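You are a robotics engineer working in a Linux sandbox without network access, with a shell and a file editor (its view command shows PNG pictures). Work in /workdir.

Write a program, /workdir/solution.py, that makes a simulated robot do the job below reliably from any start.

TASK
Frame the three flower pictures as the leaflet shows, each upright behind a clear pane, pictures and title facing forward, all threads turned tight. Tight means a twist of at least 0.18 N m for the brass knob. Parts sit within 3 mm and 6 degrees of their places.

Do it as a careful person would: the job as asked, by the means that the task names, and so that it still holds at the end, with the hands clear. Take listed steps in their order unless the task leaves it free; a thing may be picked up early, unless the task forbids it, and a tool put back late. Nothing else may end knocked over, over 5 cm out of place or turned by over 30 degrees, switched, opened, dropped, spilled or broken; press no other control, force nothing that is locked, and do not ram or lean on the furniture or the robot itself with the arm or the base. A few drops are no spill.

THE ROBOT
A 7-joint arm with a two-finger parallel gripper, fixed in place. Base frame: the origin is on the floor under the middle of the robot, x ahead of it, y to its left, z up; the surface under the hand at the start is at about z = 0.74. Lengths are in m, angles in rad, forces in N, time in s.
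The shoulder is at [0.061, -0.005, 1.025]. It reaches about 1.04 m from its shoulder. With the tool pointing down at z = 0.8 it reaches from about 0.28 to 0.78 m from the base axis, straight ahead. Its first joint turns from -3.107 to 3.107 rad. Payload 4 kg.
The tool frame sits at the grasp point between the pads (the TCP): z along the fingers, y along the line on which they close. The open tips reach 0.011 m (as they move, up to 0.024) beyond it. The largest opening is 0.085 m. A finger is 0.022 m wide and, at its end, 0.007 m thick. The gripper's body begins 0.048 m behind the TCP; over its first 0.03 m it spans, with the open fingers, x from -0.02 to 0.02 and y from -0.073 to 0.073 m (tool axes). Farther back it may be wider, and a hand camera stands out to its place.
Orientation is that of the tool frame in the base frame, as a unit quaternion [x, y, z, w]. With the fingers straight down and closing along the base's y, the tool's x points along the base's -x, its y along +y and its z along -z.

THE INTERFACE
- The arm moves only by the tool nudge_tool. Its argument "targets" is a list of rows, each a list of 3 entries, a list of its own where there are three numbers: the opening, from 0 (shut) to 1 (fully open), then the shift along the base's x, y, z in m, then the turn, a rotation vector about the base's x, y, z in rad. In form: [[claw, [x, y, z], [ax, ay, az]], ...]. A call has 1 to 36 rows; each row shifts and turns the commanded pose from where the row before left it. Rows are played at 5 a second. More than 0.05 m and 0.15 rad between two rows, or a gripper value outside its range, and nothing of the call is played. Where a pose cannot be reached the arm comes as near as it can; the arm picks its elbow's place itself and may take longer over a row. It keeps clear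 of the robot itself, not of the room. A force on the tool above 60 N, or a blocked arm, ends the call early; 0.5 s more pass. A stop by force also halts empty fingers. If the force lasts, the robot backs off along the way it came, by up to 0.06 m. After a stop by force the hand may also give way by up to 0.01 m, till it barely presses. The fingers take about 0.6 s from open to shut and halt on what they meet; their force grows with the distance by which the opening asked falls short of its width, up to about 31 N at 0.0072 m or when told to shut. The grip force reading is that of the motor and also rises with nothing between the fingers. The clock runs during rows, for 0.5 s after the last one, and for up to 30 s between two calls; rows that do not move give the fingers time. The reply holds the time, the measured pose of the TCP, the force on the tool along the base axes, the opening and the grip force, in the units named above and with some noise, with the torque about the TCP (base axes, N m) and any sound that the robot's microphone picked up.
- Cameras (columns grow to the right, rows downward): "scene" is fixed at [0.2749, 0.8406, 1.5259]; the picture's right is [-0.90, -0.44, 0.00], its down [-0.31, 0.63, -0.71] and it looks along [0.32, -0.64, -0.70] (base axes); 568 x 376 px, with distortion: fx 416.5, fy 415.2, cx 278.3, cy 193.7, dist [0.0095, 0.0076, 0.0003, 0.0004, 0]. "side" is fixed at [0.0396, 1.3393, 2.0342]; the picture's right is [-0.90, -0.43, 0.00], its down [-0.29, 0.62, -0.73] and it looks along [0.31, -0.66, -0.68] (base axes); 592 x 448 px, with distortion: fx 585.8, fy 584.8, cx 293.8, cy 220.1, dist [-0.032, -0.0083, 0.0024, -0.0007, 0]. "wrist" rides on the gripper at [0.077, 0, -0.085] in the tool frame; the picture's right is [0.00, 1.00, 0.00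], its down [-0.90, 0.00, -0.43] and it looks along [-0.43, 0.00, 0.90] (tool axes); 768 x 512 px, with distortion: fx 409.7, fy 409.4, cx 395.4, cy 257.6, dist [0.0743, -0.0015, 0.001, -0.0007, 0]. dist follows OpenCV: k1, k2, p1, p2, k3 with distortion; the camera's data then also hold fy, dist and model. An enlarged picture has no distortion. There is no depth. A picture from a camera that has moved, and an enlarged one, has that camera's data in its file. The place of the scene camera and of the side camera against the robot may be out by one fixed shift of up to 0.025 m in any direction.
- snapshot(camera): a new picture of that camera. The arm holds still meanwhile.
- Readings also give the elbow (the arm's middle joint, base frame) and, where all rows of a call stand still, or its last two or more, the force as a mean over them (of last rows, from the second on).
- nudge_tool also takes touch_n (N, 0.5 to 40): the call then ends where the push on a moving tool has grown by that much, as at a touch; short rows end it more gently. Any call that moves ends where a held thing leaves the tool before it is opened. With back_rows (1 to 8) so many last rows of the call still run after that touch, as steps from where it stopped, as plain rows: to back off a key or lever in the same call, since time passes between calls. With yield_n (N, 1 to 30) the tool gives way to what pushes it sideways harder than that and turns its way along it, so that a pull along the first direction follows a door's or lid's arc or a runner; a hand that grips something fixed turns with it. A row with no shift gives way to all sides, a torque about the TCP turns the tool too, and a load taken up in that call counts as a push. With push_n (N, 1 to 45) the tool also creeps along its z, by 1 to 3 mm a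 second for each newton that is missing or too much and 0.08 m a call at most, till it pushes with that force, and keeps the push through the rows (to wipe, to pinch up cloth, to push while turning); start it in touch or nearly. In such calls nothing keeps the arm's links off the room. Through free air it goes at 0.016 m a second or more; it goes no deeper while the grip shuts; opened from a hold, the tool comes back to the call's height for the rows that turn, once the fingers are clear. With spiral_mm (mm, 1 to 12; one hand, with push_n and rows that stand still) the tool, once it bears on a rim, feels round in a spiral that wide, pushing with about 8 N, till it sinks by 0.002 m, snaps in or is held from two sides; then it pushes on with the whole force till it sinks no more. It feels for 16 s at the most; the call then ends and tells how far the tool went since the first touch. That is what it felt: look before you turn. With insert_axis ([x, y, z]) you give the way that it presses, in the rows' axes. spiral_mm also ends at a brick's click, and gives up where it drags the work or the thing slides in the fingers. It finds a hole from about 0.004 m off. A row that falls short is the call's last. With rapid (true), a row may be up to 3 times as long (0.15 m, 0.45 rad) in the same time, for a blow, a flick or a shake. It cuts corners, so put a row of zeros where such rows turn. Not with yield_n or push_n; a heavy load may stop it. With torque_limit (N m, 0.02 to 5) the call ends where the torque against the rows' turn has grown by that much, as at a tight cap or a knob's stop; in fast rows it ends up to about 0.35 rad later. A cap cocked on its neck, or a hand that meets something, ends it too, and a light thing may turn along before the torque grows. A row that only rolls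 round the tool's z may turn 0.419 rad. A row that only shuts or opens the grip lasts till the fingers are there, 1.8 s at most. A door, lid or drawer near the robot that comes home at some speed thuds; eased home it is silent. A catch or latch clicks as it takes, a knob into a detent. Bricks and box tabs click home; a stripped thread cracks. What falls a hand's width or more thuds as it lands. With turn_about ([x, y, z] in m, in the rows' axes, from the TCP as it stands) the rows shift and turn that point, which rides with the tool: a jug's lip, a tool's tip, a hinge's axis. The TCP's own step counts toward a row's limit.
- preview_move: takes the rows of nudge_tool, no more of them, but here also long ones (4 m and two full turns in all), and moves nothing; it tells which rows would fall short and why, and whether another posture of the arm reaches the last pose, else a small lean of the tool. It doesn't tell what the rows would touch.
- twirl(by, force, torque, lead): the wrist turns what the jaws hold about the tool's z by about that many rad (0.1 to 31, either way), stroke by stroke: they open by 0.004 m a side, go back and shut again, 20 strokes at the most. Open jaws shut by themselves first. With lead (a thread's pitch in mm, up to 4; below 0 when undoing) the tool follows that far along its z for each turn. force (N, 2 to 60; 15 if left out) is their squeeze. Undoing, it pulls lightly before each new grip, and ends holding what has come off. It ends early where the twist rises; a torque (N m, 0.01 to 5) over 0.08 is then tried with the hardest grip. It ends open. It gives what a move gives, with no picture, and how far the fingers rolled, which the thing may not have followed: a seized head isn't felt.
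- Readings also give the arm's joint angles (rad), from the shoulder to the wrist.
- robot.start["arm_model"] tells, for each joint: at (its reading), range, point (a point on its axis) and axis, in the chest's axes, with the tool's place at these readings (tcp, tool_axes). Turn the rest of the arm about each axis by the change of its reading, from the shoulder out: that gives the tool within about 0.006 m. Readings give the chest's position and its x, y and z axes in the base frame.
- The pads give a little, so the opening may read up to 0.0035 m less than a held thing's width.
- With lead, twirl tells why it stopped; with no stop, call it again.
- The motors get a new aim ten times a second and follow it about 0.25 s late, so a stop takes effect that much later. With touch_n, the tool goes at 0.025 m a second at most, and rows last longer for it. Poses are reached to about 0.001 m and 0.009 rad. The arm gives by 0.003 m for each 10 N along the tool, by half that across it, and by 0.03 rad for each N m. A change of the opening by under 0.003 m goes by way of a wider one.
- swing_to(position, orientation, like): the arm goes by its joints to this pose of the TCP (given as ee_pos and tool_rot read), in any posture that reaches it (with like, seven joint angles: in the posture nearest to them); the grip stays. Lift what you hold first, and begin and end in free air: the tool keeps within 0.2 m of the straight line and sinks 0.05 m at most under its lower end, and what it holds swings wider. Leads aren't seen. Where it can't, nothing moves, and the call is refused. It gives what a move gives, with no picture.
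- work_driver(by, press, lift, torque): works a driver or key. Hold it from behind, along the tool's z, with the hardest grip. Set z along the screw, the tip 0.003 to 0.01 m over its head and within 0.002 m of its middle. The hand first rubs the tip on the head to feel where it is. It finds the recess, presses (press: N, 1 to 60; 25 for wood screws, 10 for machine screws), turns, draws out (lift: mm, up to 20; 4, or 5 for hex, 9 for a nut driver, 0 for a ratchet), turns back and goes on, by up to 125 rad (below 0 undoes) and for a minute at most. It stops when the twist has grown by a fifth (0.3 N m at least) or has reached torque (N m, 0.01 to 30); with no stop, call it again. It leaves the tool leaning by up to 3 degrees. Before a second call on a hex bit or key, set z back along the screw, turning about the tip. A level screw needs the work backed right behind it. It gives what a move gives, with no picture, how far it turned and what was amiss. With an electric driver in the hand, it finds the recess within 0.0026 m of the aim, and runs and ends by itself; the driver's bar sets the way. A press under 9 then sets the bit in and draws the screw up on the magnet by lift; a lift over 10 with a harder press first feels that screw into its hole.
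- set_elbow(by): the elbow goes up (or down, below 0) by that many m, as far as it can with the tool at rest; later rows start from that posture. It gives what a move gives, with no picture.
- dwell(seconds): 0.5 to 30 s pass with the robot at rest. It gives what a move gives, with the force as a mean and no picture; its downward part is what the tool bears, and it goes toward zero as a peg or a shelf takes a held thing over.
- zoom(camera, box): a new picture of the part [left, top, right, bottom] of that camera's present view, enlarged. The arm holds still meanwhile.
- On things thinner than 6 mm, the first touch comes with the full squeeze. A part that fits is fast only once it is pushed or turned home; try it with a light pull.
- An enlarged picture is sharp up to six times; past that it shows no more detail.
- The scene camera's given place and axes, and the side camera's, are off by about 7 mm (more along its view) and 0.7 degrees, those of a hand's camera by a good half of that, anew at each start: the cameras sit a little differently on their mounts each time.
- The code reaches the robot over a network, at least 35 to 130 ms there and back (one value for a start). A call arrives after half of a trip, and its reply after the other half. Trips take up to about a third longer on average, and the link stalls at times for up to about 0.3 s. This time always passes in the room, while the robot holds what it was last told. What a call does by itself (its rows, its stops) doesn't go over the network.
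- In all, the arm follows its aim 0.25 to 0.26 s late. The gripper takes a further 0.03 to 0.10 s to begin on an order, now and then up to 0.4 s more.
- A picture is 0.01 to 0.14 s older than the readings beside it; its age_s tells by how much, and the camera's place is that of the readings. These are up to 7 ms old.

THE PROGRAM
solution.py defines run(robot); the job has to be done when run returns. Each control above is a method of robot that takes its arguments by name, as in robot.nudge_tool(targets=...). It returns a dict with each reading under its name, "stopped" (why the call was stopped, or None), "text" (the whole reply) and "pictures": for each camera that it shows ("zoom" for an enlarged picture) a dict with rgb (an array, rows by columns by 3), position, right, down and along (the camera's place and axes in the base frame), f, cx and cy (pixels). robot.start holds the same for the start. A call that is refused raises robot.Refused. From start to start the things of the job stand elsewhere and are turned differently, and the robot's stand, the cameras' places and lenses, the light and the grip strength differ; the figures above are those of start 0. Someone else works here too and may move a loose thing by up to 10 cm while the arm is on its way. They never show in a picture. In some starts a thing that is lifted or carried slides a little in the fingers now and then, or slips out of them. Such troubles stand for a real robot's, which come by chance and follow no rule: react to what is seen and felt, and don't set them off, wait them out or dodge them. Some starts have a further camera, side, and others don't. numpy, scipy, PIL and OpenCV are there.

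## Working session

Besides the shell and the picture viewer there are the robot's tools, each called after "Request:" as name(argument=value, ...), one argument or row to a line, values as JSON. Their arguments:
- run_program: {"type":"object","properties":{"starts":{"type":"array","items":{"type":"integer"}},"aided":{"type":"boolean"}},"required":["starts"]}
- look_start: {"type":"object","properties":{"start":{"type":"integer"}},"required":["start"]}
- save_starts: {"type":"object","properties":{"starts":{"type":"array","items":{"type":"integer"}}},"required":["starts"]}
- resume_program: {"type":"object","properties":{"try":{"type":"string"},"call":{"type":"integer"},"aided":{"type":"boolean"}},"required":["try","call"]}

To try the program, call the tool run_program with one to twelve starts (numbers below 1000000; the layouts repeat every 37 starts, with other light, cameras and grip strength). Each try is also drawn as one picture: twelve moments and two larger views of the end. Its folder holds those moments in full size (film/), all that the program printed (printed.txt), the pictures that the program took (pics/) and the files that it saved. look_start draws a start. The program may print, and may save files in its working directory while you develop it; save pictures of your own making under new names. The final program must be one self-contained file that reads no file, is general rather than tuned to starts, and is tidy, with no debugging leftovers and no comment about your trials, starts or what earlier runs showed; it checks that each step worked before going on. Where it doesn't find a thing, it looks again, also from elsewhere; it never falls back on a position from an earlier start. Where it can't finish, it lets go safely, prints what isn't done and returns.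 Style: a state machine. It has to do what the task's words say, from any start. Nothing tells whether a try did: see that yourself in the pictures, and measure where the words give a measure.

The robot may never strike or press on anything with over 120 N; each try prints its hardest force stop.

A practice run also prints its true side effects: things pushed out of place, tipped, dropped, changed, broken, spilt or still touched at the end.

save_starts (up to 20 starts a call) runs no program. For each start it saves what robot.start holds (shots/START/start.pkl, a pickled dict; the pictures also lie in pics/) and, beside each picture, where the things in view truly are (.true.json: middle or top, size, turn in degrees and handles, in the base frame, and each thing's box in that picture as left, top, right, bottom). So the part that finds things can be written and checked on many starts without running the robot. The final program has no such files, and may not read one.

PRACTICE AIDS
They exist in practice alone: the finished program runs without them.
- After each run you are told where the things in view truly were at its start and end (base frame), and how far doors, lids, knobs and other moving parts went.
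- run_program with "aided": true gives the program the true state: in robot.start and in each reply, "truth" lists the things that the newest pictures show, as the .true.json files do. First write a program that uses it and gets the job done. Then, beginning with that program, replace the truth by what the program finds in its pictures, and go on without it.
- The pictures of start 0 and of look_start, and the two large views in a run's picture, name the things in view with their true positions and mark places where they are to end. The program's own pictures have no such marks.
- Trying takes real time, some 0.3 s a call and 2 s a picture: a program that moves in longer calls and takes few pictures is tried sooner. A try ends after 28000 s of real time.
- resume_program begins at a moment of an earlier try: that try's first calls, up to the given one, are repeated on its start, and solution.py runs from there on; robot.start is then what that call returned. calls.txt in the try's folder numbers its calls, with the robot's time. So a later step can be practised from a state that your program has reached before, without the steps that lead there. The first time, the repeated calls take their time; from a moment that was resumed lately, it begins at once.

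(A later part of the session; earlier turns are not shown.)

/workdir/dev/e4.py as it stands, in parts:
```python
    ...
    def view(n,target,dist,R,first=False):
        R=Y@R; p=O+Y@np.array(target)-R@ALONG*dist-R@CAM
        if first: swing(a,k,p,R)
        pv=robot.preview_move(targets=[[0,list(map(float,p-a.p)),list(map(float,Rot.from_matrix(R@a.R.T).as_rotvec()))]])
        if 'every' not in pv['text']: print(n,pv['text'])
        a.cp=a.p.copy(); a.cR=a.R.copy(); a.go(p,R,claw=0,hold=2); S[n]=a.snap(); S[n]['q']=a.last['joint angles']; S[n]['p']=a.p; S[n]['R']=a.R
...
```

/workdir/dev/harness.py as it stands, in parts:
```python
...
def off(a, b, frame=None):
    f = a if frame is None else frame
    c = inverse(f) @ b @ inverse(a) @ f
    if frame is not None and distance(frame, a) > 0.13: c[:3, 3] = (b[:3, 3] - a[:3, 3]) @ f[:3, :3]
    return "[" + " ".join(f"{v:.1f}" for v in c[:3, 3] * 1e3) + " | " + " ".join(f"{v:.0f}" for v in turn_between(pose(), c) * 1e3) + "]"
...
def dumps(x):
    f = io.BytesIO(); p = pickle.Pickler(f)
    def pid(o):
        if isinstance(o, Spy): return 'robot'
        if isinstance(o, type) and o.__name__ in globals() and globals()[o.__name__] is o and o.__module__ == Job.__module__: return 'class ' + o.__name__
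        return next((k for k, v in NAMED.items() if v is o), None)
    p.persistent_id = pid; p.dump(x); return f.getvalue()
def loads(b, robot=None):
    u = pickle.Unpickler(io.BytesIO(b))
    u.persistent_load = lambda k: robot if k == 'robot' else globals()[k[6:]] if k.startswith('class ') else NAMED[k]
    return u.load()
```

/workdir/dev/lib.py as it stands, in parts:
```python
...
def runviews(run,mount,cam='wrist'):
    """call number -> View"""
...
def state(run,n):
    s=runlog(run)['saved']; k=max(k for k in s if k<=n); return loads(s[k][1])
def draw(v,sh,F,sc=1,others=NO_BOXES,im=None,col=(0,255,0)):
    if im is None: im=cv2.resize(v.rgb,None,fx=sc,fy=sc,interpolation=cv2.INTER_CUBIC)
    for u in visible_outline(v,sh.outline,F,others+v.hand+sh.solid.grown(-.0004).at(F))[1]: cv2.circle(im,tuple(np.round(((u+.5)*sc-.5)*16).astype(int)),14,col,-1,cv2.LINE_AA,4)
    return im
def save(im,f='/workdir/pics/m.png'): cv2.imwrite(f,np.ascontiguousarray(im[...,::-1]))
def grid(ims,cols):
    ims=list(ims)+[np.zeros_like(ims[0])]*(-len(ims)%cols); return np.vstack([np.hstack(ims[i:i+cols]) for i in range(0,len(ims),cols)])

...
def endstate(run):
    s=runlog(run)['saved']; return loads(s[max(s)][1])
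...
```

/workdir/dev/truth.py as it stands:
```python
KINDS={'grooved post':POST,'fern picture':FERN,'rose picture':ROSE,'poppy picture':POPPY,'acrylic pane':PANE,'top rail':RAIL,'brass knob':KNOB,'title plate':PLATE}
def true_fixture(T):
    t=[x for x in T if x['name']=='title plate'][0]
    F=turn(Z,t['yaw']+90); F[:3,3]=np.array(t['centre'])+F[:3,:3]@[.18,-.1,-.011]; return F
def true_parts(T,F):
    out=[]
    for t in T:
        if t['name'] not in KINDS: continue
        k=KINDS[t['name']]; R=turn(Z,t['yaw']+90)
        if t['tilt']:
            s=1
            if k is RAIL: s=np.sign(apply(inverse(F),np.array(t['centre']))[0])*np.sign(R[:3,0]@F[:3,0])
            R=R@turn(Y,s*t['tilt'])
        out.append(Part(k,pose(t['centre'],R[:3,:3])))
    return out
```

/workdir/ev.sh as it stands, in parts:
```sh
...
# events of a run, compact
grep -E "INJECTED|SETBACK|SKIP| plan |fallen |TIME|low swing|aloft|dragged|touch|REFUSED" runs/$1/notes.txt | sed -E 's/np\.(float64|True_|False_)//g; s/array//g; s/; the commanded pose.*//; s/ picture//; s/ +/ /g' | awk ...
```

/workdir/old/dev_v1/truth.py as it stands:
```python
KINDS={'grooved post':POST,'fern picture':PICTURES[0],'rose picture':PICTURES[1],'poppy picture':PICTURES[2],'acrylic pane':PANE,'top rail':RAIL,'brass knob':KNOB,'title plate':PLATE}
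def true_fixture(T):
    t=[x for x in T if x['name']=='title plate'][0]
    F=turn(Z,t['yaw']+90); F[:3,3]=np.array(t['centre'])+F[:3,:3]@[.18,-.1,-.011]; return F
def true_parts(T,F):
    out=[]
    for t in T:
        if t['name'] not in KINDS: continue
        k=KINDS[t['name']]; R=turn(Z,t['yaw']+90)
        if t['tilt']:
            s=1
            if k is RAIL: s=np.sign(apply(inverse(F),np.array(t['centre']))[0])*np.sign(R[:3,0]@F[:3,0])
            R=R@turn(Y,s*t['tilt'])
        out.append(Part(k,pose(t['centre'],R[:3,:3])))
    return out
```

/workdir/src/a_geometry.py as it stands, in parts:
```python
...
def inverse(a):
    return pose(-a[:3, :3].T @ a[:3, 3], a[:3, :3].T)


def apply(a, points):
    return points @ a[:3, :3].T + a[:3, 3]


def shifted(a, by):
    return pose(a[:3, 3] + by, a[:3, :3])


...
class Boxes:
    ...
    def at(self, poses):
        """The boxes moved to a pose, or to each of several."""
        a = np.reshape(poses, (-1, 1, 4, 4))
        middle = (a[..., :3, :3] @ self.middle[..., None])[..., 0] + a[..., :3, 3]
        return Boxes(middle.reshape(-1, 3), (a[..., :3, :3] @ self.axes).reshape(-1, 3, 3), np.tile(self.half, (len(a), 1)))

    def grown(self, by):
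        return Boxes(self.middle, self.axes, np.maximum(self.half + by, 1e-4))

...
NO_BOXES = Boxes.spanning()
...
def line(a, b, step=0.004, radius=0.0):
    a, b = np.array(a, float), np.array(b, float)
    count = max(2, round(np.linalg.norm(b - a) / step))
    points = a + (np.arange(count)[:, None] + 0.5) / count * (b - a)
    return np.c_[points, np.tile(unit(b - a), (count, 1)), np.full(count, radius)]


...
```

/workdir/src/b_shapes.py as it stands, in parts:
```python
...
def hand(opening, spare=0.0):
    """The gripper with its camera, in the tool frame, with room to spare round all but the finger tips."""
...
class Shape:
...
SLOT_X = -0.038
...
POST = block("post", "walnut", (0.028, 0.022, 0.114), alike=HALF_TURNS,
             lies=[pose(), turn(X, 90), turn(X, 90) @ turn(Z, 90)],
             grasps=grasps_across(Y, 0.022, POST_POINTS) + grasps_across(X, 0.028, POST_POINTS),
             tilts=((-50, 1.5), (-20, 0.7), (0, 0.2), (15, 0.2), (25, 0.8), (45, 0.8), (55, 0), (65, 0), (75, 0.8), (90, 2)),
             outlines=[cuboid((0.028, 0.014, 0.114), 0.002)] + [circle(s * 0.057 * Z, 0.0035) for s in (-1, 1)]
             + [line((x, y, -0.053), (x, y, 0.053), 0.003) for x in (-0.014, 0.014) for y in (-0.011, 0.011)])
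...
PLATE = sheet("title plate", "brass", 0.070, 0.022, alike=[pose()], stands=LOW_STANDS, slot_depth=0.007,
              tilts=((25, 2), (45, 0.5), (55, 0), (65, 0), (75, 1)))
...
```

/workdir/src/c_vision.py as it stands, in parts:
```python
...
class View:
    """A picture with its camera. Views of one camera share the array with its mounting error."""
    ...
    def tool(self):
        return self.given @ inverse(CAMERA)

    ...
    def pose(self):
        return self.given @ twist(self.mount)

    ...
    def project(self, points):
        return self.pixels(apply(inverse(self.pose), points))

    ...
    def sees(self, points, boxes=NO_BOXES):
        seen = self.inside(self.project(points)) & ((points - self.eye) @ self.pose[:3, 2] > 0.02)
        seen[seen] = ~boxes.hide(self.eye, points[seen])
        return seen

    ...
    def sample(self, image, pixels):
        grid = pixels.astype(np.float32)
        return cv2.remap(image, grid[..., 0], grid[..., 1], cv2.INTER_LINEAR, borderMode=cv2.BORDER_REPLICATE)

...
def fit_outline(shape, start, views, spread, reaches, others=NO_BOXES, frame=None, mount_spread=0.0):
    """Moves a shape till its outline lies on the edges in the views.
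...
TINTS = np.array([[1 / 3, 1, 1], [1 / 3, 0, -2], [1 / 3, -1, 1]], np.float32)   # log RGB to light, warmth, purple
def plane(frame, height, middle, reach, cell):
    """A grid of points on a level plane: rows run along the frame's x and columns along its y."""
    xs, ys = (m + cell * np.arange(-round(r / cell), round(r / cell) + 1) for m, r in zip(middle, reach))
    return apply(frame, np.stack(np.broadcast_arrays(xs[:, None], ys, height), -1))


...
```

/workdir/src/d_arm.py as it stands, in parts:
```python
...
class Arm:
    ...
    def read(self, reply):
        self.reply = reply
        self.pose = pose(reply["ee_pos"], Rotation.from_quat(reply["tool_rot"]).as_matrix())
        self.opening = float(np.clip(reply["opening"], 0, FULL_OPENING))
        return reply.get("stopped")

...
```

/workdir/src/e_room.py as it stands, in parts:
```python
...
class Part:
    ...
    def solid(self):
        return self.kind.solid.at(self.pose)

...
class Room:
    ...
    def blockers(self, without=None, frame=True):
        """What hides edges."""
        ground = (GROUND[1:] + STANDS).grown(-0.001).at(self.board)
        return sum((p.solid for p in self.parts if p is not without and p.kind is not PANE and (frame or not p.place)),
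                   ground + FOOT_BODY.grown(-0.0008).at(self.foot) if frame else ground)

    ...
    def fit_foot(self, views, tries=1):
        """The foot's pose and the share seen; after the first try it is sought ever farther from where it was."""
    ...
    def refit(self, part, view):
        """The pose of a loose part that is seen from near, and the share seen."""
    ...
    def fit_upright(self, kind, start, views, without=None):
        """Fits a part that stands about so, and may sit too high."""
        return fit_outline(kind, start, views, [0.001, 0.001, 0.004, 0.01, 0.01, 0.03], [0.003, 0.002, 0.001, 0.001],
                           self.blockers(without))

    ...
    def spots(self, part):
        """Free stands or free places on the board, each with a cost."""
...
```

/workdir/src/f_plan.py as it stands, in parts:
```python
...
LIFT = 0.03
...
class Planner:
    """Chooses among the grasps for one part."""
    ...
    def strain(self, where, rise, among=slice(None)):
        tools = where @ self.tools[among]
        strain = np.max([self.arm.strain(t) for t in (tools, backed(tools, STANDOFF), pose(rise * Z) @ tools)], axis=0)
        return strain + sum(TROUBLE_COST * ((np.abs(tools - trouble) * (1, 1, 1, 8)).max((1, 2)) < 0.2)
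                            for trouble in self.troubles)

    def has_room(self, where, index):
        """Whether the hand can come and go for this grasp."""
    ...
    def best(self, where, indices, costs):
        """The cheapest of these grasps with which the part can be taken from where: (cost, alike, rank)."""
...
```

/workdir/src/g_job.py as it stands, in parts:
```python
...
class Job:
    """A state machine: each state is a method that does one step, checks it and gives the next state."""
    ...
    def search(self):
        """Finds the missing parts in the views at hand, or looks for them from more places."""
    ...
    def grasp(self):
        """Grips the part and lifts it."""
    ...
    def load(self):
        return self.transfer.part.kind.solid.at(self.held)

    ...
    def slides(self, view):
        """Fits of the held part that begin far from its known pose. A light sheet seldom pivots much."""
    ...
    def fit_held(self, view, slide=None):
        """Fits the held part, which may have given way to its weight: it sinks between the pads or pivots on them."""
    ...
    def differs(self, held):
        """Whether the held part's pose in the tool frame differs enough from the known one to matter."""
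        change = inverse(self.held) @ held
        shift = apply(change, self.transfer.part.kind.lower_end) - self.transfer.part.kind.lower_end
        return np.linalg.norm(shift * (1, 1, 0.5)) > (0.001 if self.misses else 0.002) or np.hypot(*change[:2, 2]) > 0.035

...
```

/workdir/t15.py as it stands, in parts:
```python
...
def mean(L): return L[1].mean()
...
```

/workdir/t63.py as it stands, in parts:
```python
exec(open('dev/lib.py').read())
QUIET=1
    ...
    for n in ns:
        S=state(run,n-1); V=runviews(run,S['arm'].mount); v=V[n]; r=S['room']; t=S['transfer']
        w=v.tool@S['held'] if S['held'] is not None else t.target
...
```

View /workdir/pics/m.png

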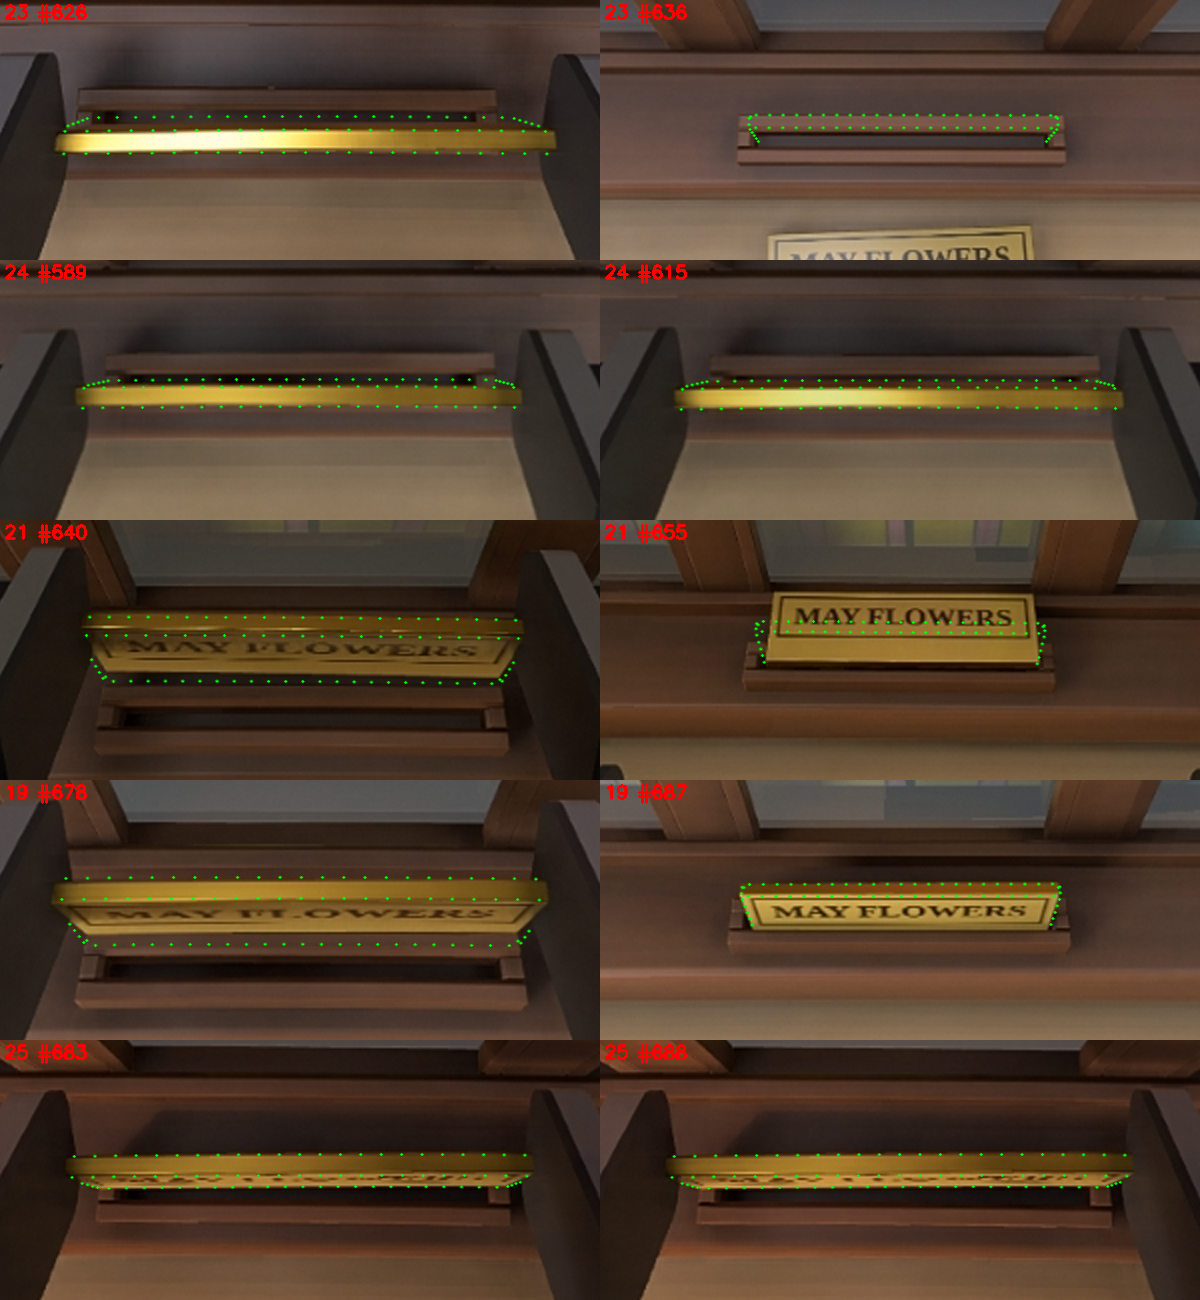

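```bash
cd /workdir && cat > t64.py <<'E'
exec(open('dev/lib.py').read())
import re
QUIET=1
cases=[]
for d in sorted(glob.glob('runs/0[12]*')):
    run=d[5:]
    if int(run[:3])<17 or not os.path.exists(d+'/dev.pkl') or not os.path.exists(d+'/notes.txt'): continue
    cur=None; ns=[]
    for l in open(d+'/notes.txt'):
        if ' plan ' in l: cur='title' in l
        m=re.match(r'#(\d+) t\d+ (held 1|put|inspect title|seen)',l)
        if m and (cur or 'inspect' in l): ns.append((int(m[1]),m[2]))
    if not ns: continue
    try: S=endstate(run); V=runviews(run,S['arm'].mount)
    except Exception as e: print(run,'skip',type(e)); continue
    for n,what in ns:
        S=state(run,n-1); r=S['room']; t=S['transfer']
        for k in ([k for k in V if k<=n][-2:] if what.startswith('insp') else [n]):
            v=V[k]; pic=dict(rgb=v.rgb,position=v.given[:3,3],right=v.given[:3,0],down=v.given[:3,1],along=v.given[:3,2],f=v.focal[0],fy=v.focal[1],cx=v.centre[0],cy=v.centre[1],dist=v.dist)
            tr=[x for x in (v.truth or []) if 'title' in x['name']]
            cases.append(dict(run=run,n=k,what=what[:4],pic=pic,mount=v.mount,opening=v.opening,state=dumps(dict(room=r,transfer=t,held=S['held'],misses=S['misses'])),true=tr and tr[0]['centre']))
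pickle.dump(cases,open('dev/plate_cases.pkl','wb')); print(Counter(c['what'] for c in cases))
E
python t64.py 2>&1 | tail -5
cat > t65.py <<'E'
exec(open('dev/lib.py').read())
QUIET=1
cases=pickle.load(open('dev/plate_cases.pkl','rb')); ims=[]
for c in [c for c in cases if c['what']==sys.argv[1]][int(sys.argv[2]):][:24]:
    S=loads(c['state']); r=S['room']; v=View(c['pic'],c['mount'],c['opening']); t=S['transfer']
    w=v.tool@S['held'] if c['what']=='held' else t.target
    u=v.project(w[:3,3][None])[0]; x0,y0=np.clip(u[0]-130,0,768-260).astype(int),np.clip(u[1]-35,0,512-70).astype(int)
    T=v.log@TINTS-r.tint
    b=np.uint8(np.clip(128-400*T[...,2],0,255))
    im=np.hstack([v.rgb[y0:y0+70,x0:x0+260],np.dstack([b]*3)[y0:y0+70,x0:x0+260]]).copy()
    cv2.putText(im,f"{c['run'][1:3]}/{c['run'][9:]}",(2,10),0,.4,(255,0,0),1); ims.append(im)
save(grid(ims,3))
E
python t65.py held 6
```

```text
Counter({'insp': 52, 'held': 42, 'seen': 28, 'put': 24})
```

View /workdir/pics/m.png

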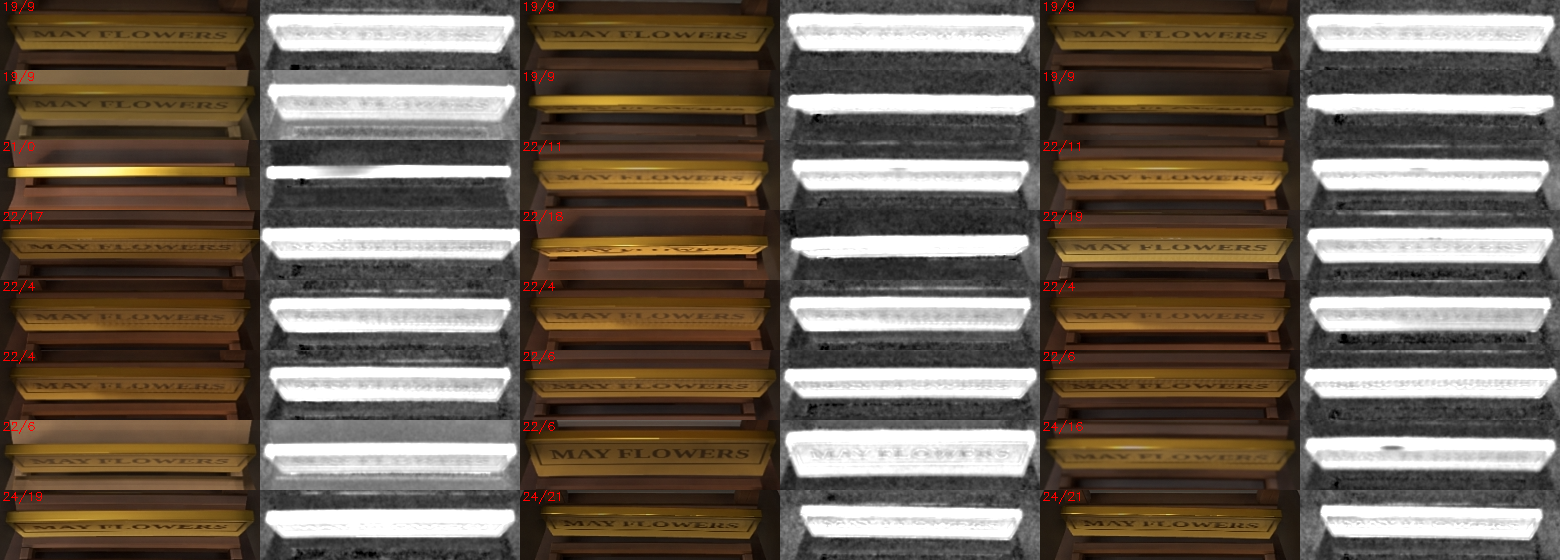

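```bash
cd /workdir && cat > t66.py <<'E'
exec(open('dev/lib.py').read())
QUIET=1
def brass_share(view, where, blockers, tint):
    y = np.linspace(-0.033, 0.033, 23)
    points = apply(where, np.array([(x, v, z) for v in y for x, z in [(0, 0.011)] + [(-0.0015, z) for z in np.arange(-0.0105, 0.011, 0.003)]]))
    points = points[view.sees(points, blockers + view.hand + PLATE.solid.grown(-0.0002).at(where))]
    if len(points) < 10: return 0.0
    yellow = np.float32(tint[2] - view.log @ TINTS[:, 2] > 0.12)
    cover = view.cover(PLATE.solid.at(where))
    gap = cv2.distanceTransform(1 - cover, cv2.DIST_L2, 3)
    ring = (gap > 2.5) & (gap < 6)
    return float(view.sample(yellow, view.project(points)[None]).mean() - 1.5*yellow[ring].mean())
cases=pickle.load(open('dev/plate_cases.pkl','rb'))
out={}
for c in cases:
    S=loads(c['state']); r=S['room']; v=View(c['pic'],c['mount'],c['opening']); t=S['transfer']; B=r.blockers(t.part); tag=f"{c['run'][1:3]}/{c['run'][9:]}"
    if c['what']=='held':
        J=Job.__new__(Job); J.__dict__.update(S); J.arm=v
        h,sh=J.fit_held(v); sc=lambda h: brass_share(v,v.tool@h,B,r.tint)
        cand=[(sc(a),b,a) for a,b in J.slides(v)]; best=max(cand,key=lambda x:x[0]+.3*x[1]); old=max(cand,key=lambda x:x[1])
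        e=lambda a: off(J.held,a,J.held@pose(PLATE.lower_end))
        print(tag,c['n'],'t',t.grasp.tilt,f'known {sc(J.held):.2f} | fit {sc(h):.2f} {sh:.2f}',e(h),f'| best {best[0]:.2f} {best[1]:.2f}',e(best[2]) if J.differs(best[2]) else '',f'| old {old[0]:.2f}' if J.differs(old[2]) else '')
    else:
        if c['what']=='seen': w,sh=r.refit(t.part,v)
        else: w,sh=r.fit_upright(PLATE,t.target,[v],t.part)
        out.setdefault(c['what'],[]).append(f"{tag}:{brass_share(v,w,B,r.tint):.2f}/{sh:.2f}")
for k,v in out.items(): print(k,' '.join(v))
E
python t66.py | sed 's/ -0\.0 / 0 /g; s/ 0\.0 / 0 /g'
```

```text
19/0 540 t 60 known 0.92 | fit 0.92 0.80 [-0.0 0 0 | 0 -1 -2] | best 0.92 0.80  | old 0.12
19/10 668 t 45 known 0.94 | fit 0.97 1.00 [0.0 0 0.5 | -0 7 -0] | best 0.97 1.00  
19/3 537 t 60 known 0.98 | fit 0.99 0.89 [0.0 0 0.4 | -0 1 0] | best 0.99 0.97  
19/8 573 t 55 known 0.79 | fit 0.98 0.77 [0.2 0 1.1 | 0 -0 -2] | best 0.98 0.83  | old 0.00
19/9 582 t 60 known 0.83 | fit 1.00 0.94 [0.2 0 1.2 | 0 -0 -1] | best 1.00 0.94  
19/9 587 t 60 known 0.82 | fit 1.00 0.88 [0.2 0 1.2 | 0 -0 -1] | best 1.00 0.88  | old 0.91
19/9 594 t 60 known 0.89 | fit 1.00 0.96 [0.2 0 1.2 | 0 0 -1] | best 1.00 0.96  
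19/9 601 t 60 known 0.76 | fit 1.00 0.97 [0.2 0 1.4 | 0 2 -1] | best 1.00 0.97  
19/9 608 t 60 known 0.74 | fit 1.00 0.94 [0.2 0 1.4 | 0 2 -1] | best 1.00 0.94  
19/9 619 t 60 known 0.76 | fit 0.99 1.00 [0.4 0 1.3 | 0 -7 -1] | best 0.99 1.00  
19/9 643 t 45 known 0.84 | fit 0.94 0.96 [0.2 0 0.6 | -0 6 -0] | best 0.93 1.00  
19/9 649 t 45 known 0.81 | fit 0.93 0.92 [0.2 0 0.6 | -0 5 0] | best 0.93 1.00 [0.5 0 -3.6 | -0 7 0] | old 0.93
21/0 674 t 45 known -0.01 | fit 0.13 0.71 [0.2 0 0.6 | -0 6 0] | best 0.98 0.68 [4.1 0 -4.2 | 0 -135 1] | old -0.72
22/11 606 t 60 known 0.92 | fit 0.99 0.79 [0.4 0 -0.1 | 0 -16 -0] | best 0.99 0.82  | old -0.02
22/11 613 t 60 known 0.91 | fit 0.99 0.79 [0.4 0 -0.1 | 0 -16 -0] | best 0.98 0.81 [1.0 0 -2.1 | -0 -15 0] | old 0.09
22/17 565 t 55 known 0.89 | fit 0.95 1.00 [0.2 0 0.9 | -0 -0 1] | best 0.95 1.00  
22/18 642 t 45 known 0.94 | fit 0.98 0.75 [-0.4 0 0.3 | 0 14 0] | best 1.00 0.98 [-0.7 0 0.1 | -0 62 0] | old 0.97
22/19 687 t 60 known 1.00 | fit 1.00 0.88 [-0.0 0 0.5 | 0 3 -0] | best 1.00 1.00  
22/4 688 t 60 known 0.92 | fit 0.99 0.82 [0.4 -0.1 0.3 | 0 -14 -1] | best 0.99 0.82  | old 0.84
22/4 693 t 60 known 0.89 | fit 0.99 0.82 [0.4 0 0.3 | 0 -14 -1] | best 0.99 0.82  | old 0.17
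22/4 700 t 60 known 0.88 | fit 0.87 0.83 [-0.2 0 0.2 | 0 9 -0] | best 0.87 0.83  
22/4 708 t 60 known 0.93 | fit 0.99 0.80 [0.4 0 0.3 | 0 -11 -1] | best 0.99 0.82  | old 0.84
22/6 713 t 55 known 0.67 | fit 1.00 1.00 [0.4 0 1.5 | 0 -0 -0] | best 1.00 1.00  | old 0.20
22/6 718 t 55 known 0.68 | fit 1.00 1.00 [0.4 0 1.4 | -0 0 0] | best 1.00 1.00  
22/6 725 t 55 known 0.49 | fit 0.49 1.00 [-0.0 0 -0.0 | 0 2 -0] | best 0.98 0.89 [-1.4 0 -0.9 | 0 74 -0] 
22/6 752 t 70 known 0.79 | fit 1.00 0.82 [-0.1 0 1.8 | 0 9 -0] | best 1.00 0.95  
24/16 776 t 55 known 0.80 | fit 0.98 0.78 [0.0 0 0.8 | 0 5 -1] | best 0.98 1.00  
24/19 678 t 60 known 0.78 | fit 0.68 0.61 [-0.2 0 -0.8 | -0 4 1] | best 1.00 0.92 [2.0 0 -0.6 | -0 -92 1] | old 1.00
24/21 640 t 60 known 0.78 | fit 0.97 0.77 [0.6 0 1.7 | -0 -12 0] | best 0.98 0.81 [1.5 0 1.1 | -0 -68 -0] | old 0.92
24/21 646 t 60 known 0.78 | fit 0.97 0.76 [0.5 0 1.8 | -0 -11 0] | best 0.98 0.81 [1.5 0 1.1 | -0 -68 -0] | old 0.85
24/21 693 t 120 known 0.83 | fit 0.30 0.58 [-0.0 0 -1.4 | 0 1 -0] | best 0.92 0.75 [-0.9 0 0.7 | -0 80 0] | old 0.86
24/21 701 t 120 known 0.89 | fit 0.90 0.79 [0.1 0 -0.1 | 0 -1 0] | best 0.95 0.98 [3.1 0 0 | 0 -1 -0] | old 0.95
24/21 722 t 90 known 0.64 | fit 0.66 0.99 [0.1 0 0.5 | 0 -1 -0] | best 0.66 0.99  
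24/21 743 t 50 known 0.95 | fit 0.95 0.84 [0.2 0 -0.6 | 0 -5 -0] | best 0.95 0.84  | old -0.20
24/22 677 t 55 known 0.70 | fit 0.94 0.89 [0.2 0 1.6 | 0 5 -1] | best 0.94 0.89  | old 0.32
24/23 626 t 35 known 0.71 | fit 0.64 0.60 [-0.3 0 -0.3 | 0 9 0] | best 0.83 0.92 [-2.6 0 -4.3 | 0 100 1] | old 0.61
24/24 589 t 35 known 0.59 | fit 0.80 0.69 [-0.2 0 -0.6 | -0 15 0] | best 0.95 0.96 [-1.4 0 0.1 | 0 75 -1] | old 0.48
24/24 596 t 35 known 0.99 | fit 0.99 1.00 [0.1 0 -0.1 | -0 2 0] | best 0.99 1.00 [0.1 0 -6.0 | 0 2 -0] | old 0.96
24/24 615 t 35 known 0.88 | fit 0.66 0.82 [-0.4 0 -0.3 | -0 12 -1] | best 0.94 0.96 [-2.0 0 -4.8 | -0 78 -1] | old 0.27
24/25 683 t 45 known 1.00 | fit 1.00 1.00 [0.0 0 0.0 | -0 3 2] | best 1.00 1.00  | old 0.97
24/25 688 t 45 known 1.00 | fit 1.00 1.00 [0.0 0 0.0 | -0 3 2] | best 1.00 1.00  
24/25 732 t 75 known 0.97 | fit 0.98 0.94 [0.3 0 -0.4 | 0 -10 -1] | best 0.98 0.94  
insp 18/1:0.02/0.29 18/1:-0.04/0.18 18/2:0.07/0.25 18/2:0.02/0.19 18/5:0.02/0.08 18/5:0.10/0.25 19/0:0.99/1.00 19/0:1.00/0.88 19/10:0.99/0.74 19/10:0.92/0.94 19/3:0.99/1.00 19/3:1.00/1.00 19/8:0.94/1.00 19/8:1.00/1.00 19/9:0.98/0.95 19/9:1.00/0.72 22/11:1.00/0.76 22/11:1.00/0.85 22/17:0.97/1.00 22/17:1.00/0.96 22/18:0.97/0.74 22/18:1.00/0.86 22/19:0.99/0.72 22/19:1.00/0.96 22/4:0.99/0.15 22/4:1.00/0.21 22/6:0.99/0.67 22/6:1.00/0.62 23/0:0.00/0.00 23/0:0.00/0.00 23/1:0.00/0.40 23/1:0.00/0.45 23/16:-0.06/0.07 23/16:-0.40/0.13 23/19:-0.13/0.30 23/19:-0.41/0.19 23/5:-0.05/0.25 23/5:-0.44/0.13 24/16:0.98/0.75 24/16:1.00/0.66 24/19:0.99/1.00 24/19:1.00/0.98 24/21:0.96/0.95 24/21:1.00/0.88 24/22:1.00/0.57 24/22:1.00/0.96 24/23:0.00/0.30 24/23:0.00/0.65 24/24:1.00/0.50 24/24:1.00/0.60 24/25:0.97/1.00 24/25:1.00/1.00
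seen 19/0:0.70/0.84 19/10:1.00/0.81 19/3:0.99/0.93 19/8:1.00/1.00 19/9:1.00/0.98 19/9:0.99/0.81 21/0:0.69/0.96 21/0:0.95/0.72 22/11:0.77/0.71 22/17:0.99/0.95 22/18:0.98/0.89 22/19:1.00/0.98 22/4:0.97/1.00 22/6:1.00/0.98 22/6:1.00/0.98 24/16:1.00/0.85 24/19:1.00/1.00 24/21:0.96/0.88 24/21:0.46/0.90 24/21:1.00/0.93 24/21:0.94/1.00 24/22:1.00/0.95 24/23:1.00/0.97 24/24:0.84/0.85 24/24:0.99/0.92 24/25:0.99/0.98 24/25:1.00/0.87 24/25:0.96/0.88
put 19/0:1.00/0.77 19/10:1.00/0.73 19/3:1.00/0.69 19/8:1.00/0.92 19/9:1.00/1.00 19/9:0.97/0.83 22/11:1.00/0.89 22/17:1.00/0.77 22/18:1.00/0.89 22/19:0.99/0.89 22/4:0.98/0.87 22/6:1.00/0.89 22/6:0.96/0.85 24/16:1.00/0.65 24/19:1.00/0.95 24/21:0.28/0.40 24/21:0.99/0.93 24/21:1.00/0.96 24/21:1.00/0.95 24/22:1.00/0.69 24/23:0.00/0.56 24/24:0.99/0.86 24/24:1.00/0.72 24/25:0.84/0.89
```

```bash
cd /workdir && cat > t67.py <<'E'
exec(open('dev/lib.py').read())
QUIET=1
cases=pickle.load(open('dev/plate_cases.pkl','rb'))
c=[c for c in cases if c['run']=='024_start23' and c['what']=='put'][0]
S=loads(c['state']); r=S['room']; v=View(c['pic'],c['mount'],c['opening'])
P=plane(r.foot,.026,(SLOT_X,0),(.012,.045),.0001)[::-1,::-1]
im=v.sample(v.rgb,v.project(P.reshape(-1,3)).reshape(*P.shape[:2],2)); im=np.uint8(np.clip(im*1.8,0,255))
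for k in range(0,901,50): im[:6,min(k,900)]=(0,255,0)
for k in range(0,241,10): im[k,:6 if k%20 else 12]=(0,255,0)
save(im)
for d in (P,):
    L=np.log(im.astype(float)+12).mean(2)
    gx=np.abs(np.diff(L[:,250:650].mean(1))); gy=np.abs(np.diff(L[105:135].mean(0)))
    from scipy.signal import find_peaks
    print('x',(12-.1*(find_peaks(gx,height=.012,distance=6)[0]+.5)).round(1)); print('y',(45-.1*(find_peaks(gy,height=.012,distance=6)[0]+.5)).round(1))
E
python t67.py
```

```text
x [ 11.4   5.6   2.7   1.8   1.    0.4  -2.5  -3.1  -3.8  -6.4  -7.   -7.8 -10.7 -11.4]
y [ 44.4  43.8  40.4  38.   37.2  36.2  35.6 -35.  -35.7 -36.2 -37.1 -39.9 -40.8]
```

View /workdir/pics/m.png

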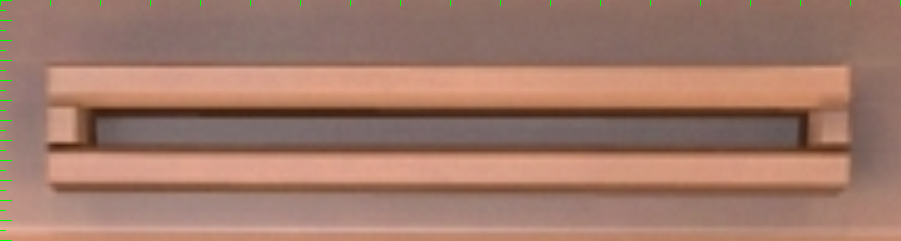

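```bash
cd /workdir && cat > t68.py <<'E'
exec(open('dev/lib.py').read())
import re
QUIET=1
x0,x1=SLOT_X-.006,SLOT_X+.006
SLOT=Shape(np.vstack([line((x,-.038,.026),(x,.038,.026),.003) for x in (x0,x1)]+[line((x0+.001,y,.026),(x1-.001,y,.026),.0008) for y in (-.04,.04)]),NO_BOXES)
for c in pickle.load(open('dev/plate_cases.pkl','rb')):
    S=loads(c['state']); r=S['room']; t=S['transfer']
    if c['what']!='held' or not t.place: continue
    v=View(c['pic'],c['mount'],c['opening']); tag=f"{c['run'][1:3]}/{c['run'][9:]}"
    J=Job.__new__(Job); J.__dict__.update(S); J.arm=v; h,_=J.fit_held(v)
    B=r.blockers(t.part)+PLATE.solid.grown(.0008).at(v.tool@h)
    w,sh=fit_outline(SLOT,r.foot,[v],[.0015,.0015,0,0,0,.002],[.002,.0015,.001],B)
    w2,sh2=r.fit_foot([v])
    L=[l for l in open(f"runs/{c['run']}/notes.txt") if ' lower ' in l and int(l.split()[0][1:])>c['n']][0]
    o=np.array(re.search(r'\[([^\]]*)\]',L)[1].split(),float)
    e=(apply(v.tool@h,PLATE.lower_end)-apply(v.tool@S['held'],PLATE.lower_end))@r.foot[:3,:3]*1e3
    d=(apply(w,SLOT_X*X)-apply(r.foot,SLOT_X*X))@r.foot[:3,:3]*1e3; d2=(apply(w2,SLOT_X*X)-apply(r.foot,SLOT_X*X))@r.foot[:3,:3]*1e3
    print(tag,c['n'],'miss#',S['misses'],f'slot {d[:2].round(1)} {sh:.2f} foot {d2[:2].round(1)} {sh2:.2f} held {e.round(1)} offset {o}','MISS' if o[2]>3 else '')
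E
python t68.py | sed -E 's/  +/ /g'
```

```text
Traceback (most recent call last):
  File "/workdir/t68.py", line 13, in <module>
    w2,sh2=r.fit_foot([v])
           ~~~~~~~~~~^^^^^
  File "/workdir/src/e_room.py", line 243, in fit_foot
    fits.append(fit_outline(frame, start @ twist(far * spread * self.random.uniform(-1, 1, 6)), views, spread, reaches, blockers))
                                                                ^^^^^^^^^^^
AttributeError: 'Room' object has no attribute 'random'
```

```bash
cd /workdir && sed -i "s/S=loads(c\['state'\]); r=S\['room'\]; t=/S=loads(c['state']); r=S['room']; r.random=np.random.default_rng(0); t=/" t68.py && python t68.py | sed -E 's/  +/ /g'
```

```text
19/0 540 miss# 0 slot [ 0. -0.2] 1.00 foot [-0.3 0.2] 0.90 held [-0. -0. 0.] offset [-0.4 1. -0. ] 
19/10 668 miss# 0 slot [0.2 0.2] 0.71 foot [0.4 0.5] 0.84 held [ 0. -0. 0.5] offset [ 0.2 -0.3 -0. ] 
19/3 537 miss# 0 slot [0.4 0.2] 1.00 foot [0.3 0.2] 0.42 held [ 0. -0. 0.4] offset [ 0.1 -0.6 0.2] 
19/8 573 miss# 0 slot [0.4 0. ] 1.00 foot [0.5 0.2] 0.67 held [ 0.2 -0. 1.1] offset [-0.2 0.3 -0.1] 
19/9 582 miss# 0 slot [1.2 0.6] 0.81 foot [-2. 0.7] 0.69 held [0.2 0. 1.2] offset [-0.2 0.5 6.2] MISS
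19/9 587 miss# 1 slot [1.1 0.8] 0.81 foot [-2.1 0.9] 0.67 held [0.2 0. 1.2] offset [-0.6 -0.2 5.2] MISS
19/9 594 miss# 2 slot [1.1 0.6] 0.73 foot [-2.1 0.7] 0.68 held [0.2 0. 1.2] offset [0.2 0. 6.2] MISS
19/9 601 miss# 3 slot [1.2 0.6] 0.81 foot [-2. 0.6] 0.64 held [0.2 0. 1.4] offset [0.1 0.8 6.4] MISS
19/9 608 miss# 4 slot [1.3 0.5] 0.77 foot [-1.8 0.7] 0.71 held [0.2 0. 1.4] offset [0. 0.2 6.2] MISS
19/9 643 miss# 0 slot [1.2 0.5] 0.86 foot [-1.7 0.8] 0.86 held [ 0.2 -0. 0.6] offset [-0.1 -0.1 6.3] MISS
19/9 649 miss# 1 slot [1.2 0.2] 0.92 foot [0.2 0.8] 0.50 held [ 0.2 -0. 0.6] offset [-0.4 -0.1 0.1] Traceback (most recent call last):
  File "/workdir/t68.py", line 14, in <module>
    L=[l for l in open(f"runs/{c['run']}/notes.txt") if ' lower ' in l and int(l.split()[0][1:])>c['n']][0]
      ~~~~~~~~~~~~~~~~~~~~~~~~~~~~~~~~~~~~~~~~~~~~~~~~~~~~~~~~~~~~~~~~~~~~~~~~~~~~~~~~~~~~~~~~~~~~~~~~~~^^^
IndexError: list index out of range
```

```bash
cd /workdir && sed -i "s/>c\['n'\]\]\[0\]/>c['n']]\n    if not L: continue\n    L=L[0]/" t68.py && python t68.py | sed -E 's/  +/ /g' | tail -n +12
```

```text
22/11 606 miss# 0 slot [-0.4 -0.6] 0.80 foot [-0.5 -0.2] 0.79 held [ 0.4 -0. -0.1] offset [0.7 0.3 5.8] MISS
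22/11 613 miss# 1 slot [ 0.1 -0.2] 1.00 foot [-0.5 0.1] 0.87 held [ 0.4 -0. -0.1] offset [ 0.8 0.7 -0.2] 
22/17 565 miss# 0 slot [0.3 0.3] 1.00 foot [0.2 0.3] 0.68 held [ 0.2 -0. 0.9] offset [-0.1 0.1 0.1] 
22/18 642 miss# 0 slot [-0.1 0.3] 1.00 foot [-0.1 0.3] 0.61 held [-0.4 0. 0.3] offset [0.2 0.1 0.1] 
22/19 687 miss# 0 slot [-0.9 0.5] 1.00 foot [0.2 0.7] 0.77 held [-0. 0. 0.5] offset [-0. 0.5 -0.3] 
22/4 688 miss# 0 slot [-0.3 -0.6] 0.77 foot [-0.7 -0.2] 0.30 held [ 0.4 -0.1 0.3] offset [0.1 0.3 5.4] MISS
22/4 693 miss# 1 slot [-1.4 -0.6] 1.00 foot [-0.5 -0.2] 0.50 held [ 0.4 -0. 0.3] offset [ 0.4 -0.5 4.8] MISS
22/4 700 miss# 2 slot [-0.2 -0.7] 0.89 foot [-0.3 -0.4] 0.49 held [-0.2 0. 0.2] offset [ 0.3 -0.1 6. ] MISS
22/4 708 miss# 3 slot [-0. -0.8] 0.73 foot [-0.3 -0.4] 0.38 held [ 0.4 -0. 0.3] offset [-0.5 0.1 0.1] 
22/6 713 miss# 0 slot [-1. -0.] 1.00 foot [-0.5 0.2] 0.76 held [0.4 0. 1.5] offset [-0.4 1.3 5.6] MISS
22/6 718 miss# 1 slot [-0. 0.1] 1.00 foot [-0.5 0.3] 0.82 held [ 0.4 -0. 1.4] offset [0.6 0. 4.1] MISS
22/6 752 miss# 0 slot [ 0.3 -0.2] 1.00 foot [0. 0.] 0.56 held [-0.1 0. 1.8] offset [-0.6 0.6 0.3] 
24/16 776 miss# 0 slot [-0.2 -0.1] 0.86 foot [-0.5 0.3] 0.29 held [0. 0. 0.8] offset [-0.4 -0.2 0.1] 
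24/19 678 miss# 0 slot [-1. 0.2] 1.00 foot [-0. 0.2] 0.93 held [-0.2 -0. -0.8] offset [ 0.1 -0. -0.8] 
24/21 640 miss# 0 slot [-0.4 0. ] 0.94 foot [-0.6 0.2] 0.71 held [0.5 0. 1.7] offset [-1.4 -0.5 4.5] MISS
24/21 646 miss# 1 slot [-0.2 0.2] 0.96 foot [-0.5 0.3] 0.52 held [0.5 0. 1.8] offset [ 0.2 -0.6 -1.6] 
24/21 743 miss# 0 slot [0.2 0.2] 0.96 foot [-0.5 0.4] 0.60 held [ 0.2 -0. -0.6] offset [-0.4 0.4 0.6] 
24/22 677 miss# 0 slot [0.2 0.4] 1.00 foot [0.1 0.4] 0.37 held [0.2 0. 1.6] offset [-0.6 -0.7 -0. ] 
24/23 626 miss# 0 slot [-0.8 0.5] 1.00 foot [-0.7 1.2] 0.72 held [-0.3 0. -0.3] offset [1.1 0.4 1.7] 
24/24 589 miss# 0 slot [-0.4 0.1] 0.92 foot [-0.6 0.2] 0.61 held [-0.2 -0. -0.6] offset [ 0.1 -0.1 5.2] MISS
24/24 615 miss# 0 slot [-0.6 0.2] 0.62 foot [-0.7 0.4] 0.32 held [-0.4 0. -0.3] offset [0. 0.7 0.2] 
24/25 683 miss# 0 slot [-0. 0.5] 1.00 foot [0.1 0.8] 0.88 held [0. 0. 0.] offset [0.3 0. 5.6] MISS
24/25 688 miss# 1 slot [-0. 0.2] 1.00 foot [0. 0.5] 0.88 held [0. 0. 0.] offset [-0.2 -0.3 0.4] 
24/25 732 miss# 0 slot [ 0.2 -0. ] 1.00 foot [ 0. -0.1] 0.68 held [ 0.3 -0. -0.4] offset [-0.2 -0.3 0.4] 
```

```bash
cd /workdir && awk '{n=substr($1,2)+0} n>=84 && n<=126' runs/024_start20/notes.txt | grep -v "== " | sed -E 's/; the commanded pose.*//; s/  +/ /g' | cut -c1-170; cat > t69.py <<'E'
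exec(open('dev/lib.py').read())
QUIET=1
run='024_start20'; ims=[]
S=state(run,125); V=runviews(run,S['arm'].mount); r=S['room']; t=S['transfer']; print(inverse(S['held'])[:3].round(3)); S0=state(run,118); print(inverse(S0['held'])[:3].round(3))
for n in [k for k in V if 119<k<126]:
    v=V[n]; im=draw(v,POST,v.tool@S['held'],1,r.blockers(t.part)); im=draw(v,POST,v.tool@S0['held'],1,r.blockers(t.part),im,(255,0,0)); ims.append(im)
save(grid(ims,2))
arm=S['arm']; P=Planner(arm,r,t.part,[],[replace(t.grasp,tool=inverse(S['held']))])
sp=r.spots(t.part); print(len(sp),sum(np.isfinite(P.strain(s,LIFT)[0]) for s,_ in sp),[sum(P.has_room(shifted(s,f*Z),0) for s,_ in sp) for f in (0,.02)], hand(t.grasp.opening,.001).at(inverse(S['held'])).gap(POST.solid))
E
python t69.py
```

```text
#88 t218 seen 0.909 [-0.4 -0.2 -0.0 | 0 -0 -8]
#92 t224 at grasp False [1.2 -0.1 -0.1 | -3 4 -10] [-0.5, 0.3, 0.0]
#94 t226 gripped 0.022 28.400 [1.3 -0.1 -0.2 | -3 4 -10] [0.2, 0.1, 0.4]
#97 t232 SETBACK in carry the arm was stopped in row 15: the held thing left the tool
#99 t234 not found: post, top rail
#105 t245 fronts []
#105 t245 placed? post 0.320 [-1.1 0.5 0.5 | -5 4 -12]
#105 t245 found top rail 0.960 [-0.106 0. 0.007]
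#105 t245 found post 0.900 [-0.158 -0.186 0.011]
#105 t245 plan post [-0.153 -0.315 0.014] to [-0.167 -0.087 0.057] tilt 95 cost 1.500 fall 0.000 0.016
#108 t257 seen 0.821 [-0.0 0.5 -0.0 | -0 -0 -1]
#112 t263 at grasp False [1.1 0.6 -1.0 | -4 1 -8] [0.0, -0.7, -0.3]
#114 t265 gripped 0.022 28.200 [1.2 0.7 -1.2 | -4 1 -8] [-0.3, 0.4, -0.5]
#120 t277 REFUSED swing_to it found no way there; nothing moved
#119 t277 low swing False 9 [-0.257 1.262 0. 2.042 1.839 -1.617 0.157] [-0.529 0.176 -0.48 2.176 0.024 0.241 0.864]
#122 t285 held 1 0.695 end [0.3 -0.0 -0.8 | -1 -7 -0] 0.022
#124 t286 held 2 0.601 end [-0.6 -0.0 -0.8 | -1 6 -0] 0.022
#124 t286 held? 0.822 [7.2 -0.1 -1.6 | -0 -75 -0]
#124 t286 SETBACK in align the post has slid too far in the fingers
#126 t290 SETBACK in park there is no room for the post
[[ 0.163 -0.    -0.986  0.019]
 [-0.     1.    -0.     0.   ]
 [ 0.986  0.     0.163  0.042]]
[[ 0.088  0.    -0.996  0.019]
 [ 0.     1.     0.     0.   ]
 [ 0.996  0.     0.088  0.042]]
120 48 [0, 0] 0.007983652161892285
```

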